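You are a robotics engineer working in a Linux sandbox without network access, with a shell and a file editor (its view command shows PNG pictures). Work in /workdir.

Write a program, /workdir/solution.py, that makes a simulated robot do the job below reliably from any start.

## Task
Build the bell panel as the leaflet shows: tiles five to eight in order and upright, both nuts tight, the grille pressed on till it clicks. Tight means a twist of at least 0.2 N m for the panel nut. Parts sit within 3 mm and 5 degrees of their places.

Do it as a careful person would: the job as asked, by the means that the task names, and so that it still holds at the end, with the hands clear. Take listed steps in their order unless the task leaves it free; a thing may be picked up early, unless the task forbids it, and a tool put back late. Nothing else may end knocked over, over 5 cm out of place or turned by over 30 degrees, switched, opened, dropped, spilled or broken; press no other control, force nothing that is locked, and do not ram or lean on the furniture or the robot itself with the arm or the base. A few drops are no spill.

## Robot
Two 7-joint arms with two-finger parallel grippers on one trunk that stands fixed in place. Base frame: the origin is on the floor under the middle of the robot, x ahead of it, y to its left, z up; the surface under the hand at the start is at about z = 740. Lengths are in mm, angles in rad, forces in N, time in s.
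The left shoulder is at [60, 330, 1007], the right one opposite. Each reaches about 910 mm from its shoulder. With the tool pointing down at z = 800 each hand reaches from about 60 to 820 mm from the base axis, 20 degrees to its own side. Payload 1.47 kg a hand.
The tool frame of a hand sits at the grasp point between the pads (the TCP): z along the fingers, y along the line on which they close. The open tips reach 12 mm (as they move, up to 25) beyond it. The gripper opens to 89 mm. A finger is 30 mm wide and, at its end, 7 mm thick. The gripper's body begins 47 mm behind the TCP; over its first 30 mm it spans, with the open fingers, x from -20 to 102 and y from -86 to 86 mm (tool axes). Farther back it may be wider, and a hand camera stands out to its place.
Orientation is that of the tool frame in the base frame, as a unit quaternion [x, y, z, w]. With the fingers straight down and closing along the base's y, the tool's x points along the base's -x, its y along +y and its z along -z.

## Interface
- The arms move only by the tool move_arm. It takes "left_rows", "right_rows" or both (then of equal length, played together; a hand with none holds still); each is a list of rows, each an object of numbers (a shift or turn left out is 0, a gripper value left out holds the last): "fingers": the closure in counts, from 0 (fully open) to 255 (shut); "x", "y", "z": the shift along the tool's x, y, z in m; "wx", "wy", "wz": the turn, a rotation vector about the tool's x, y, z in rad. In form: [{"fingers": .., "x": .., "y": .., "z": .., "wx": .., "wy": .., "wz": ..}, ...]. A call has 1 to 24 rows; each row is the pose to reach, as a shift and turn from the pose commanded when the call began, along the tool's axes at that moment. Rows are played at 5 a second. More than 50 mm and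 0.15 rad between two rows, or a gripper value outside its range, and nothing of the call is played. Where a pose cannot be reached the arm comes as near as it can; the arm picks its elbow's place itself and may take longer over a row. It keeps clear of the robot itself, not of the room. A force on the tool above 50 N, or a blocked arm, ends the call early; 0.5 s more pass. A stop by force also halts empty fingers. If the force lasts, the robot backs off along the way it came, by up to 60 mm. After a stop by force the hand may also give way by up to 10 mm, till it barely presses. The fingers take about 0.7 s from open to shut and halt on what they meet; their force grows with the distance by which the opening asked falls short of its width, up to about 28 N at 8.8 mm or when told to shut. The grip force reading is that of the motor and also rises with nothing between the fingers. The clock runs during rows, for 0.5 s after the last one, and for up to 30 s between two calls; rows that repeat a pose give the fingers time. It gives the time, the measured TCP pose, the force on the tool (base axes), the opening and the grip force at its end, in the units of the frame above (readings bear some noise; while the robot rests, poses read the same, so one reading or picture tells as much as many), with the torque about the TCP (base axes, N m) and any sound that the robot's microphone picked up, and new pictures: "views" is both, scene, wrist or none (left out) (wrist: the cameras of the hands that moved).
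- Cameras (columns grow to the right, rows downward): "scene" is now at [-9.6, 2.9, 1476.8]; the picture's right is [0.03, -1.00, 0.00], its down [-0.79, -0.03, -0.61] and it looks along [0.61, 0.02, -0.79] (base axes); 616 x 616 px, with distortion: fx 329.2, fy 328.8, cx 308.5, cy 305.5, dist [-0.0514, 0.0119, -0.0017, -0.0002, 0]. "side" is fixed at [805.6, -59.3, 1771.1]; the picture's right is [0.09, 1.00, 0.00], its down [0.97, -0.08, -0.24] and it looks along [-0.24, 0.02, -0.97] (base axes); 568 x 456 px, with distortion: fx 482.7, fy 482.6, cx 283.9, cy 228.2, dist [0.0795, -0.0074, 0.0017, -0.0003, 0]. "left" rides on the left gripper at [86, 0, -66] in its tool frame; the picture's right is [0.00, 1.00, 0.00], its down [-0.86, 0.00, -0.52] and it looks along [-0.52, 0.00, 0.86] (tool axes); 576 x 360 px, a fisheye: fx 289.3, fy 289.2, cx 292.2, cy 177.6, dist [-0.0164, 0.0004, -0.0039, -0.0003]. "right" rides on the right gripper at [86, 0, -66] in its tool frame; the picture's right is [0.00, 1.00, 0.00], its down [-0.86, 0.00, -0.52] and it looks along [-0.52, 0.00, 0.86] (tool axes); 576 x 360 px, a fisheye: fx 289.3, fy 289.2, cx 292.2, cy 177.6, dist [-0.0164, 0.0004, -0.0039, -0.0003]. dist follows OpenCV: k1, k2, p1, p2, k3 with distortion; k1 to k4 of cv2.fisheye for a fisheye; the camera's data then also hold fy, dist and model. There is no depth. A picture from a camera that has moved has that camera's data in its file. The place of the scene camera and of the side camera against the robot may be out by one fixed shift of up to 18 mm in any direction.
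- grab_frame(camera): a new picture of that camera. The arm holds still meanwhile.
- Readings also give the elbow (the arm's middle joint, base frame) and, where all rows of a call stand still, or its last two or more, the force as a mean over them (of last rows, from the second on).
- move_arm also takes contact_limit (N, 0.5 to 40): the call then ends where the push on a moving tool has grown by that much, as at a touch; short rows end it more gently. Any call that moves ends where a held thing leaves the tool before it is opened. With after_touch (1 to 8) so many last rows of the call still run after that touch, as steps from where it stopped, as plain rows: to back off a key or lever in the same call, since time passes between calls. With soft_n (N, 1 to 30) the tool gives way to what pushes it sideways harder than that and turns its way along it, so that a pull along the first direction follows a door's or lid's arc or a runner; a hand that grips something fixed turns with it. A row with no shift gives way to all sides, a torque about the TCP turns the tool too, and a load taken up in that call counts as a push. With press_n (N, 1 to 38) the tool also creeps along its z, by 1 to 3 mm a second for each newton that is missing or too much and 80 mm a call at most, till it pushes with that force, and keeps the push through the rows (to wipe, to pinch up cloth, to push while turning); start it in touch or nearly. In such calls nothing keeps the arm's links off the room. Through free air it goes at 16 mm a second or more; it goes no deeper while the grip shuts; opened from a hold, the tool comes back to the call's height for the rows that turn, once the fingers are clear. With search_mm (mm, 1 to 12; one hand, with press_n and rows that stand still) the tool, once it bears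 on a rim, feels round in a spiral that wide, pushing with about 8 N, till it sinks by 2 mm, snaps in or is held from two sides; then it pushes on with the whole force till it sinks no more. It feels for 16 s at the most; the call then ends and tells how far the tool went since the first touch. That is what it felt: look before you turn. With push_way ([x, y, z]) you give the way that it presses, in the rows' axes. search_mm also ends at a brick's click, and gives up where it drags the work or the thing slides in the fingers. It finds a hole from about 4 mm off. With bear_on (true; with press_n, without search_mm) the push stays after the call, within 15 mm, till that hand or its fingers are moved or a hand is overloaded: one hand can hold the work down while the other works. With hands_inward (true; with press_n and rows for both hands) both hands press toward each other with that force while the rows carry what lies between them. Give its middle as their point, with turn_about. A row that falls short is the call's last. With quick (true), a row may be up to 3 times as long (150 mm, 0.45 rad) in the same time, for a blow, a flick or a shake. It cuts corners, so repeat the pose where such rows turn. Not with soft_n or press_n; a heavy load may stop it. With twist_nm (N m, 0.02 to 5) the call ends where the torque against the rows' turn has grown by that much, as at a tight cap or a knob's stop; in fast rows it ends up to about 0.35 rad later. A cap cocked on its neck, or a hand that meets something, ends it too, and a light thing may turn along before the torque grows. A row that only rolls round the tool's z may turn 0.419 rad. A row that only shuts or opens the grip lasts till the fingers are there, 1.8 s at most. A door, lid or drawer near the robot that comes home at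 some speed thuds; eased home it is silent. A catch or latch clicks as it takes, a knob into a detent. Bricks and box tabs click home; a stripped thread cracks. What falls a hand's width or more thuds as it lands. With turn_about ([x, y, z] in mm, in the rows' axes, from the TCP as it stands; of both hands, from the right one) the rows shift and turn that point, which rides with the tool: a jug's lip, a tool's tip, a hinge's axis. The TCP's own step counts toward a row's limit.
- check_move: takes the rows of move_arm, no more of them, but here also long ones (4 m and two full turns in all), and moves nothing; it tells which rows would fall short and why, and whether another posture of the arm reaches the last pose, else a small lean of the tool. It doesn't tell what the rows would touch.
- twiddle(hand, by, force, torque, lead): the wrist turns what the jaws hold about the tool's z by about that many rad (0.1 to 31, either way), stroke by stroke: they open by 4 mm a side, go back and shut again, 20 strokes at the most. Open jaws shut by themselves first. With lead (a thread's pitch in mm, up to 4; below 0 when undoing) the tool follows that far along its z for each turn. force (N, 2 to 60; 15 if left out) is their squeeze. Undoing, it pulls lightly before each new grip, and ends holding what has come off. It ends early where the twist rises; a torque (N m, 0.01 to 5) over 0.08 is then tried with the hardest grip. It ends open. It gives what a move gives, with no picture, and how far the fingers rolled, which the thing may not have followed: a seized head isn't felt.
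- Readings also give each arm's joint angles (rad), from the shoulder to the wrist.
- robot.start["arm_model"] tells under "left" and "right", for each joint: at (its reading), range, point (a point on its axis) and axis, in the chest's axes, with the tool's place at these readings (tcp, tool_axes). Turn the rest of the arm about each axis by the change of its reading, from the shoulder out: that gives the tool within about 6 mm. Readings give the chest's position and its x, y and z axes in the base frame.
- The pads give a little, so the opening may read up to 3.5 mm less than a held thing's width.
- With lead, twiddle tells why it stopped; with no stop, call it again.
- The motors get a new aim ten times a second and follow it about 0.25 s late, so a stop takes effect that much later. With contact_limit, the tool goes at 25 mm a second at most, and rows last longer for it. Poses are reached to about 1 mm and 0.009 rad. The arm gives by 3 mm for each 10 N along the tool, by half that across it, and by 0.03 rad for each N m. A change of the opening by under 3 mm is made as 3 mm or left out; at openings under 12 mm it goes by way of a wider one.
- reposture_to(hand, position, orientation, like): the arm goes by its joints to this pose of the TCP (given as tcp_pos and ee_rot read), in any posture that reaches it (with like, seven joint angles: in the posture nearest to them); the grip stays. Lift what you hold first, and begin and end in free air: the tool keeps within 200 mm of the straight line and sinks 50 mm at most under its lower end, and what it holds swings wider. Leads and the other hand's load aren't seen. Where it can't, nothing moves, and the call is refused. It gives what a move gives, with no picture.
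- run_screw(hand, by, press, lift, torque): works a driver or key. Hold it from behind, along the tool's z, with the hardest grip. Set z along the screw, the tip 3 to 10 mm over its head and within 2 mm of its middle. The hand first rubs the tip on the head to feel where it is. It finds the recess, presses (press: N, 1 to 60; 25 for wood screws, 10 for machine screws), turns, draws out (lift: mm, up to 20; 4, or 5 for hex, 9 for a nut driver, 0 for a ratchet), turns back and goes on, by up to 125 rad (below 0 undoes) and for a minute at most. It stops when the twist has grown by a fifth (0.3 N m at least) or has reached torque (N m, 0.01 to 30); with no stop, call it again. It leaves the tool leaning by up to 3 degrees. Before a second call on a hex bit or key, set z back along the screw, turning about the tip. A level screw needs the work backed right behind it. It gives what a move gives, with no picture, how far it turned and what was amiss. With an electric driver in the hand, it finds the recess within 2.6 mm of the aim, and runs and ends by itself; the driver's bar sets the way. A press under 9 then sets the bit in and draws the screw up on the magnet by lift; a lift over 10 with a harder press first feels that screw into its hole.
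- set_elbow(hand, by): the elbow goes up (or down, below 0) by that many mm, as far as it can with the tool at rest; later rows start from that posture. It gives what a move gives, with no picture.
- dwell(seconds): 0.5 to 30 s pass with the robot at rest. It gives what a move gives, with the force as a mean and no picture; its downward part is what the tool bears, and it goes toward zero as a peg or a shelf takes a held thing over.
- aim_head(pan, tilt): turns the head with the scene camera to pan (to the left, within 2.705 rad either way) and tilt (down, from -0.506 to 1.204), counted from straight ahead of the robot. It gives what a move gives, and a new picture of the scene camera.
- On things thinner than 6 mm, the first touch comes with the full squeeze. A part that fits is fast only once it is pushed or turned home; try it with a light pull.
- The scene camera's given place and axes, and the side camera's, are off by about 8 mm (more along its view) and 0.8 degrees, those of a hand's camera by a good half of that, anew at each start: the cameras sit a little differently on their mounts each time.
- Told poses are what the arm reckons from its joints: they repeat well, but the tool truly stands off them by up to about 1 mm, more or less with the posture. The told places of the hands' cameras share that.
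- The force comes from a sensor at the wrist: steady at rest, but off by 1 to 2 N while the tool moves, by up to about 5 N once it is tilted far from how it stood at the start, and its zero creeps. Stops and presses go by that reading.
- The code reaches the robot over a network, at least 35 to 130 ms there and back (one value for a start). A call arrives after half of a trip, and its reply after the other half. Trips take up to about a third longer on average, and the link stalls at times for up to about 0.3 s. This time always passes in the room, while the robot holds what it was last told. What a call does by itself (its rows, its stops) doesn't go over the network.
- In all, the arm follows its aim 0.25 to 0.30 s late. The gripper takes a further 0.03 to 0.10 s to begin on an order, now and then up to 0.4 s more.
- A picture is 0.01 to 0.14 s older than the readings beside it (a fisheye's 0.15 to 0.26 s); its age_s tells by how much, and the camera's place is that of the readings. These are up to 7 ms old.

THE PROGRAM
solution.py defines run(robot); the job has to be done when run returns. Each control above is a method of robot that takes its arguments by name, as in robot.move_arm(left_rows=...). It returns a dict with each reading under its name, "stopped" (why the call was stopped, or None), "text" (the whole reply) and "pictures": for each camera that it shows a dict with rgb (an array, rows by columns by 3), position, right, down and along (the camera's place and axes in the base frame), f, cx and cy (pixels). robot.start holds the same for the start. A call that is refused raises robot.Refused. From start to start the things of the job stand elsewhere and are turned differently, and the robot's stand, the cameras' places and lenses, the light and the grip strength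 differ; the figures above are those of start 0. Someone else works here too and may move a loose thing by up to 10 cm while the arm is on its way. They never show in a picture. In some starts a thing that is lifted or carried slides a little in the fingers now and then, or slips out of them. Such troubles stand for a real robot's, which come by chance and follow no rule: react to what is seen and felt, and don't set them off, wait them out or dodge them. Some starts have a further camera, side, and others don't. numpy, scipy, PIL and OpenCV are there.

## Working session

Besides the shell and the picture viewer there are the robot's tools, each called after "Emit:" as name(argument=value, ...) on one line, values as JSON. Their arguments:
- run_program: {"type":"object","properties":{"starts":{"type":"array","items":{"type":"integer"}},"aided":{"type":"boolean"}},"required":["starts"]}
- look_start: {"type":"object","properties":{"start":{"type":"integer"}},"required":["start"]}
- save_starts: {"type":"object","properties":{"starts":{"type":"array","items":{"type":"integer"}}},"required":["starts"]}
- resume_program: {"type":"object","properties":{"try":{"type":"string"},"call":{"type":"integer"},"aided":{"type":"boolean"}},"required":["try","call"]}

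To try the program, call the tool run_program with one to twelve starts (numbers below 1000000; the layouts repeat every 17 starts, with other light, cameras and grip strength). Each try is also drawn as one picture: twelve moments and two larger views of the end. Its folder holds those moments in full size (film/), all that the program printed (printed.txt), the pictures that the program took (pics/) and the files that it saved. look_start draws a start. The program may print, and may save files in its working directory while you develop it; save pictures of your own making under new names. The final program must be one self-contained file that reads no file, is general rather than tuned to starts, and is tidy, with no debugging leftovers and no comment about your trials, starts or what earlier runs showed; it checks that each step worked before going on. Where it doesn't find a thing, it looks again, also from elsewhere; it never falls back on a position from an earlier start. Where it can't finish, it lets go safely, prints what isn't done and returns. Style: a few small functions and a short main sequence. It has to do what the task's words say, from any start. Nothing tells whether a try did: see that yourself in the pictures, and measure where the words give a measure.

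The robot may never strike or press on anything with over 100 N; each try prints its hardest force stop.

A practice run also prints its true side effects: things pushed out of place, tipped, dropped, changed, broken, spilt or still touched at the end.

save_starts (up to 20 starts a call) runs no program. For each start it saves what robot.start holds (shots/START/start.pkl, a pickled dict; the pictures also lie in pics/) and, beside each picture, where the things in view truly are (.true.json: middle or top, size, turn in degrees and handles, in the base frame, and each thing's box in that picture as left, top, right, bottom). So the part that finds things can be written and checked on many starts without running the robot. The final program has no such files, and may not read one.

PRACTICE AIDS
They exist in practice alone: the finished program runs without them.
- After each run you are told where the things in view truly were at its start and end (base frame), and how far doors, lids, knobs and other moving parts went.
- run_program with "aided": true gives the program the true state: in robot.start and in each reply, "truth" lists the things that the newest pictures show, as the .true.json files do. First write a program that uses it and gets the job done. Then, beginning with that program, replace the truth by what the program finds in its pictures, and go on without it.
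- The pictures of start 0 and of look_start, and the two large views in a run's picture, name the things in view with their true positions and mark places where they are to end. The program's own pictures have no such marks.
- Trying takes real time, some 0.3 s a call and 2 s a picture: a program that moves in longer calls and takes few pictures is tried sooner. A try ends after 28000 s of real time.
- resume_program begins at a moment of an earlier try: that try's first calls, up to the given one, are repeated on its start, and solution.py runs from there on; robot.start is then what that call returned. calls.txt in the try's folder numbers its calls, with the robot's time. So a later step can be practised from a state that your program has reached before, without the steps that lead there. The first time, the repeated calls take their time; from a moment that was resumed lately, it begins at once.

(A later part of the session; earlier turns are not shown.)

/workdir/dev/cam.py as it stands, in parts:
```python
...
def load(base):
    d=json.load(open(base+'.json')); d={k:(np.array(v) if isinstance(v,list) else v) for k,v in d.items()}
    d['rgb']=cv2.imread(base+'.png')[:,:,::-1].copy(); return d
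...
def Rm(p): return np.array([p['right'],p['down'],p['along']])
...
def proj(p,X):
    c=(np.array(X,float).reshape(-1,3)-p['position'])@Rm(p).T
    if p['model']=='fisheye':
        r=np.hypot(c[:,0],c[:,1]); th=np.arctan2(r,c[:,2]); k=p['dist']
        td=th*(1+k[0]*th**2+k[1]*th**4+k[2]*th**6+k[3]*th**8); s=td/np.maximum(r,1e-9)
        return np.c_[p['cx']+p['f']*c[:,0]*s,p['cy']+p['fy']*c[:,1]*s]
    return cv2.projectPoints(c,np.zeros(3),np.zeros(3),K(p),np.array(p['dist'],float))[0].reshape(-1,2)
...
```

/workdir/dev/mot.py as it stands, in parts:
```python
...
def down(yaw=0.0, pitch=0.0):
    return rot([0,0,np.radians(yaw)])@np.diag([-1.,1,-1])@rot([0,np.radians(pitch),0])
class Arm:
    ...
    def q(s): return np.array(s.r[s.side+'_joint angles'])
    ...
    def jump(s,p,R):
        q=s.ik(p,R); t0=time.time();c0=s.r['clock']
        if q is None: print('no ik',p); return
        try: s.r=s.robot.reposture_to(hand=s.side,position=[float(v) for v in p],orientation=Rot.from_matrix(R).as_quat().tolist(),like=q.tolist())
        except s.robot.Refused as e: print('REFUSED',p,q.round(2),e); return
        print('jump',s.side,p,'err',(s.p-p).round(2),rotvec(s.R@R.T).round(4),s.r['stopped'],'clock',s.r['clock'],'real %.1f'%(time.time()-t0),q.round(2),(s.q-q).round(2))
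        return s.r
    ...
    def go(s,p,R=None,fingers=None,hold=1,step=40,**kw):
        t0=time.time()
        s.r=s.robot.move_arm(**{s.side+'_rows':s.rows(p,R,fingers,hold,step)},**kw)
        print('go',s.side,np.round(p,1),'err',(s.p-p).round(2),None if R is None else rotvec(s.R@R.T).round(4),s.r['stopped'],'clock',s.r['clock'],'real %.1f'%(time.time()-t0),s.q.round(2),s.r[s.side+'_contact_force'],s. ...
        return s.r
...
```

View /workdir/pics/m0.png

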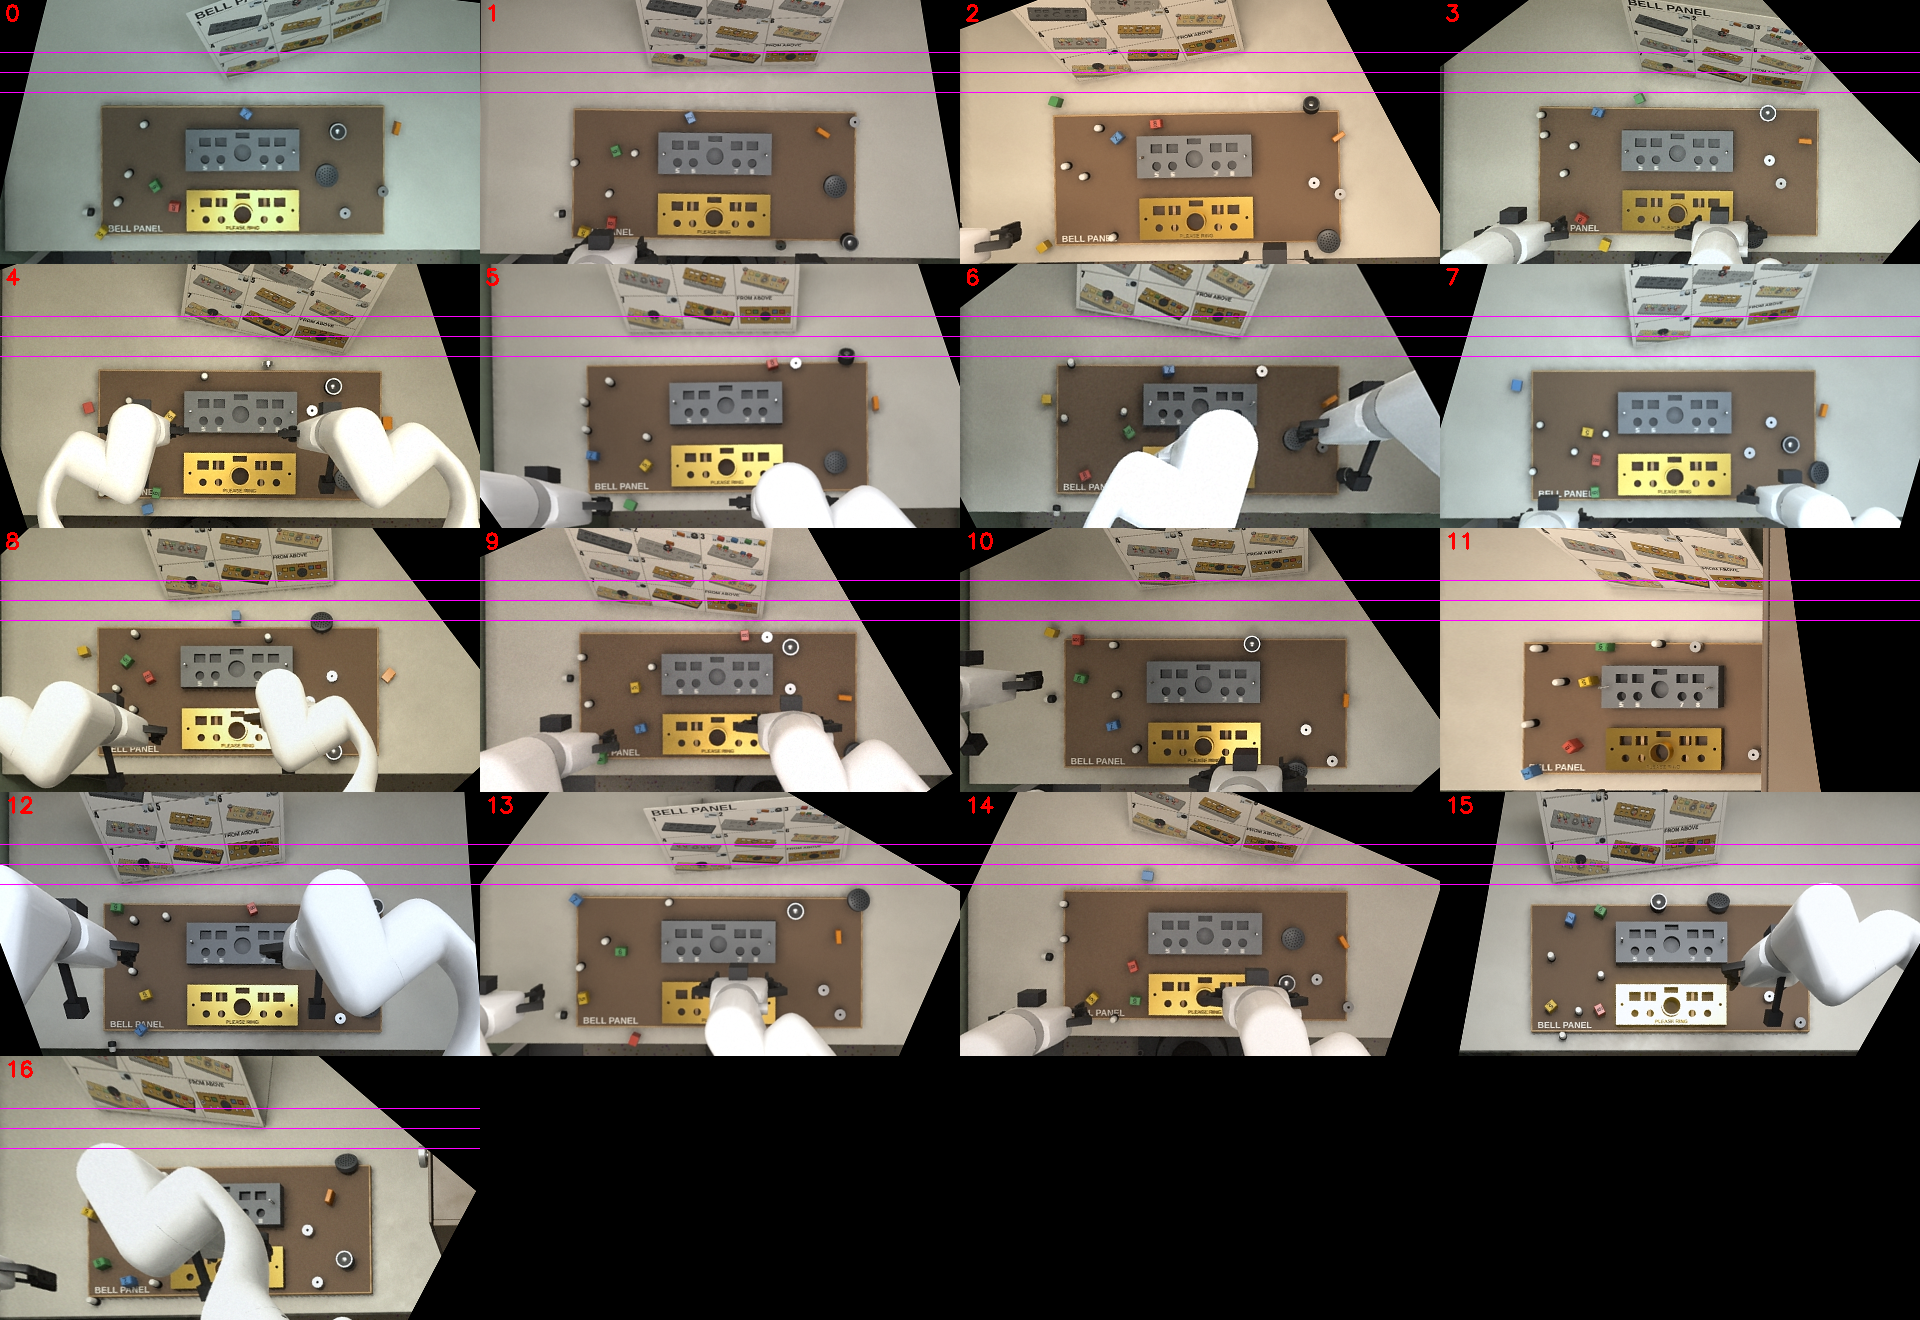

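```bash
cd /workdir/dev; cat > shapes_dev.py <<'E'
from geo import *
import pickle
from scipy.spatial.transform import Rotation as Rot
data=pickle.load(open('parts4.pkl','rb'))
def side_view(key,origin,ex,ez,idx,out,half=22,s=10):
    ims=[]
    for t,p in [d for d in data if (d[0]['name'],d[0]['tilt'])==key]:
        u,v=np.meshgrid(np.arange(2*half*s),np.arange(2*half*s))
        X=np.array(origin)+np.outer(u.ravel()/s-half,ex)+np.outer(half-v.ravel()/s,ez)
        m=proj(p,X).astype(np.float32).reshape(*u.shape,2)
        im=cv2.remap(p['rgb'][:,:,::-1].copy(),m[...,0],m[...,1],cv2.INTER_CUBIC)
        for k in range(0,2*half*s,5*s):
            for j in range(0,2*half*s,5*s): cv2.circle(im,(k+(half%5)*s,j+(half%5)*s),1,(255,0,255),-1)
        ims.append(im)
    out.append(np.hstack([ims[i] for i in idx]))
out=[]
def ax(a): a=np.radians(a);return np.array([np.cos(a),np.sin(a),0]),np.array([-np.sin(a),np.cos(a),0])
side_view(('flat five tile',0),(473,122,775),*ax(140),(0,1,2,3),out)
side_view(('flat seven tile',90),(245,176,760),*ax(-75),(0,1,2,3),out)
side_view(('panel lamp',90),(461,-416,752),*ax(-179),(0,1,2,3),out)
side_view(('panel nut',90),(604,-119,753),*ax(91),(0,1,2,3),out)
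cv2.imwrite('../pics/m0.png',np.vstack(out))
E
python3 shapes_dev.py
```

```text
(no output)
```

View /workdir/pics/m0.png

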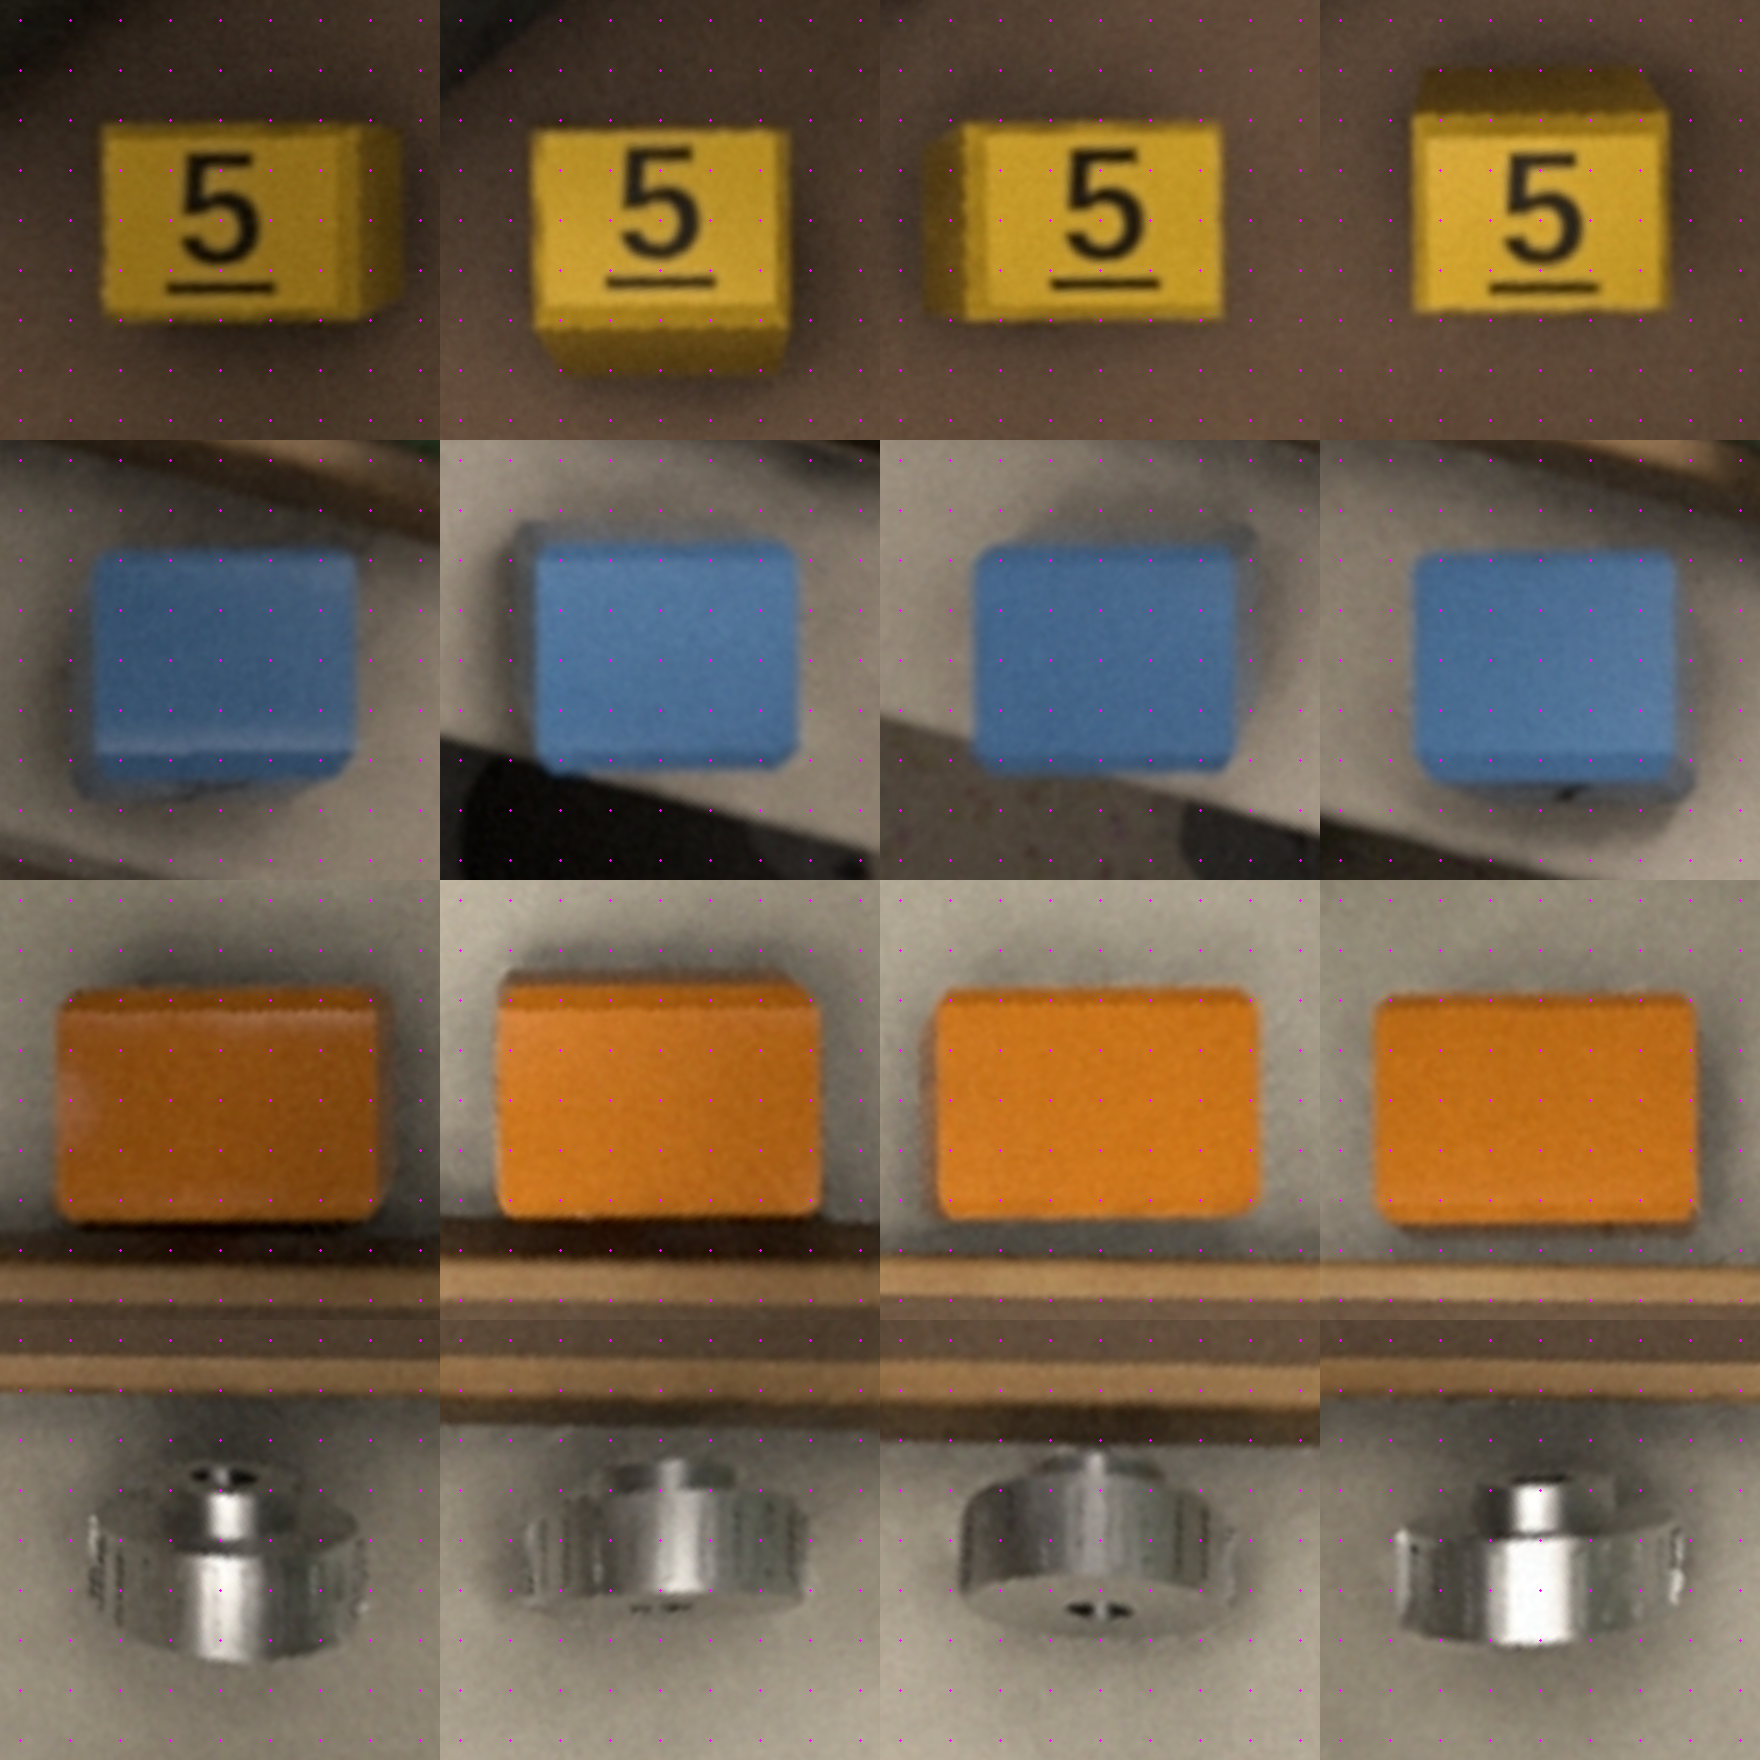

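```bash
cd /workdir/dev; python3 - <<'E'
from cam import *
import pickle,re,glob
from scipy.spatial.transform import Rotation as Rot
for i in range(6):
    s=pickle.load(open(f'../shots/{i}/start.pkl','rb'))
    for side in('left','right'):
        R=Rot.from_quat(s[side+'_ee_rot']).as_matrix();p=s['pictures'][side]
        print(i,side,(R.T@(p['position']-s[side+'_tcp_pos'])).round(2),(R.T@p['along']).round(4),(R.T@p['right']).round(4),p['f'],p['cx'],p['cy'],p['rgb'].shape)
pics=[load(f[:-4]) for f in sorted(glob.glob('../runs/004_start0/pics/0*_right.png'))[1:]]
tc=[np.array(l.split('[')[2].split(']')[0].split(),float) for l in open('../runs/004_start0/printed.txt') if l.startswith('   view')]
for p,t in zip(pics,tc): print((Rm(p)@(t-p['position'])).round(2),end=' ')
E
```

```text
0 left [ 86.1  -0.8 -66.7] [-5.173e-01  2.000e-04  8.558e-01] [ 0.e+00  1.e+00 -3.e-04] 289.3 292.2 177.6 (360, 576, 3)
0 right [ 87.27  -0.43 -67.47] [-5.163e-01  7.000e-04  8.564e-01] [ 4.e-04  1.e+00 -6.e-04] 289.3 292.2 177.6 (360, 576, 3)
1 left [ 86.3   -0.93 -66.8 ] [-5.173e-01 -6.000e-04  8.558e-01] [-1.e-04  1.e+00  6.e-04] 289.3 292.2 177.6 (360, 576, 3)
1 right [ 8.747e+01 -7.000e-02 -6.758e+01] [-5.164e-01 -5.000e-04  8.563e-01] [1.e-04 1.e+00 6.e-04] 289.3 292.2 177.6 (360, 576, 3)
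2 left [ 86.2   -1.17 -66.7 ] [-5.169e-01  8.000e-04  8.560e-01] [0.0013 1.     0.    ] 289.3 292.2 177.6 (360, 576, 3)
2 right [ 87.4  -0.3 -67.6] [-5.163e-01 -4.000e-04  8.564e-01] [5.e-04 1.e+00 7.e-04] 289.3 292.2 177.6 (360, 576, 3)
3 left [ 86.43  -1.5  -66.53] [-5.178e-01  2.000e-04  8.555e-01] [1.6e-03 1.0e+00 8.0e-04] 289.3 292.2 177.6 (360, 576, 3)
3 right [ 87.2   0.  -67.6] [-5.171e-01 -1.000e-04  8.560e-01] [9.e-04 1.e+00 6.e-04] 289.3 292.2 177.6 (360, 576, 3)
4 left [ 85.9  -1.3 -66.8] [-5.159e-01  2.000e-04  8.567e-01] [1.3e-03 1.0e+00 5.0e-04] 289.3 292.2 177.6 (360, 576, 3)
4 right [ 87.47  -0.3  -67.38] [-0.5156 -0.0009  0.8568] [-9.e-04  1.e+00  5.e-04] 289.3 292.2 177.6 (360, 576, 3)
5 left [ 86.24  -0.79 -66.65] [-0.5161 -0.0017  0.8566] [-7.0e-04  1.0e+00  1.6e-03] 289.3 292.2 177.6 (360, 576, 3)
5 right [ 87.1   -0.17 -67.6 ] [-5.171e-01 -1.000e-04  8.559e-01] [5.e-04 1.e+00 5.e-04] 289.3 292.2 177.6 (360, 576, 3)
[  0.41  39.77 103.07] [  0.34  39.83 103.81] [  0.64  40.31 102.72] [  0.29  39.69 102.88] [2.000e-02 3.970e+01 1.029e+02] [  0.    40.07 102.72] [  0.36  39.8  103.14] [  0.26  40.21 103.08] [4.0000e-02 3.9580e+01 1.0275e+02] [  0.41  39.96 102.82] [  0.53  40.15 102.91] [  0.28  39.96 103.18] [  0.19  39.96 102.99] [  0.19  39.69 102.83] [  0.38  39.66 102.99] [-4.0000e-02  4.0310e+01  1.0229e+02] [  0.23  39.78 102.78] [  0.54  40.05 102.23] [  0.24  40.41 102.71] [  0.38  39.26 102.62] [  0.61  39.56 102.75] [  1.08  38.83 102.52] [ -0.12  40.76 101.54] [  1.31  39.71 102.73] 
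```

```bash
cd /workdir; cat > solution.py <<'E'
import sys,json,pickle; sys.path.insert(0,'/workdir/dev')
from mot import *
def spin(A,c,log,tag):
    sh=A.chest+A.m['point'][0]; az=np.degrees(np.arctan2(c[1]-sh[1],c[0]-sh[0]))
    rolls=[-135,-45,45,135]
    if A.q[6]*A.sign>0: rolls=rolls[::-1]
    for i,r in enumerate(rolls):
        R=down(az+180+r)
        if i==0:
            if A.jump(np.round(c,1),R) is None: return
            rows=[dict(z=0.0)]
        else:
            d=np.radians(r-rolls[i-1]); rows=[dict(wz=-d*k/4) for k in (1,2,3,4,4,4)]
        A.r=A.robot.move_arm(**{A.side+'_rows':rows},views='wrist')
        if A.r['stopped']: print('STOP',A.r['stopped'])
        log.append(dict(tag=tag,side=A.side,pic=A.r['pictures'][A.side],p=A.p,R=A.R,q=A.q,opening=A.r[A.side+'_opening'],truth=A.r['truth']))
def run(robot):
    L,R=Arm(robot,'left'),Arm(robot,'right')
    T=robot.start['truth']; T=T['things'] if isinstance(T,dict) else T
    T=list({(t['name'],tuple(t['centre'])):t for t in T}.values())
    pl=[t for t in T if t['name']=='bell face plate'][0]['centre']; bx,by=pl[0]+95,pl[1]
    log=[]
    for A,B in ((L,R),(R,L)):
        B.jump([290,by+B.sign*320,1000],down(B.sign*60))
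        spin(A,[bx-20,by+A.sign*190,1000],log,'survey')
        for t in T:
            c=np.array(t['centre'])
            if 'size' not in t or t['size'][0]>100: continue
            mine=('tile' in t['name'] or 'button' in t['name'])==(A is L)
            if not mine: continue
            c[0]=min(c[0],bx+150); c[2]=832; sh=A.chest+A.m['point'][0]; d=(c-sh)[:2]; n=np.linalg.norm(d)
            if n>690: c[:2]=sh[:2]+d*690/n
            spin(A,c,log,t)
        A.go(A.p+[0,0,80])
    pickle.dump(dict(log=log,T=T,start=robot.start),open('log.pkl','wb'))
E
df -h /workdir | tail -1
```

```text
/dev/vda        252G  1.5G   80G   2% /
```

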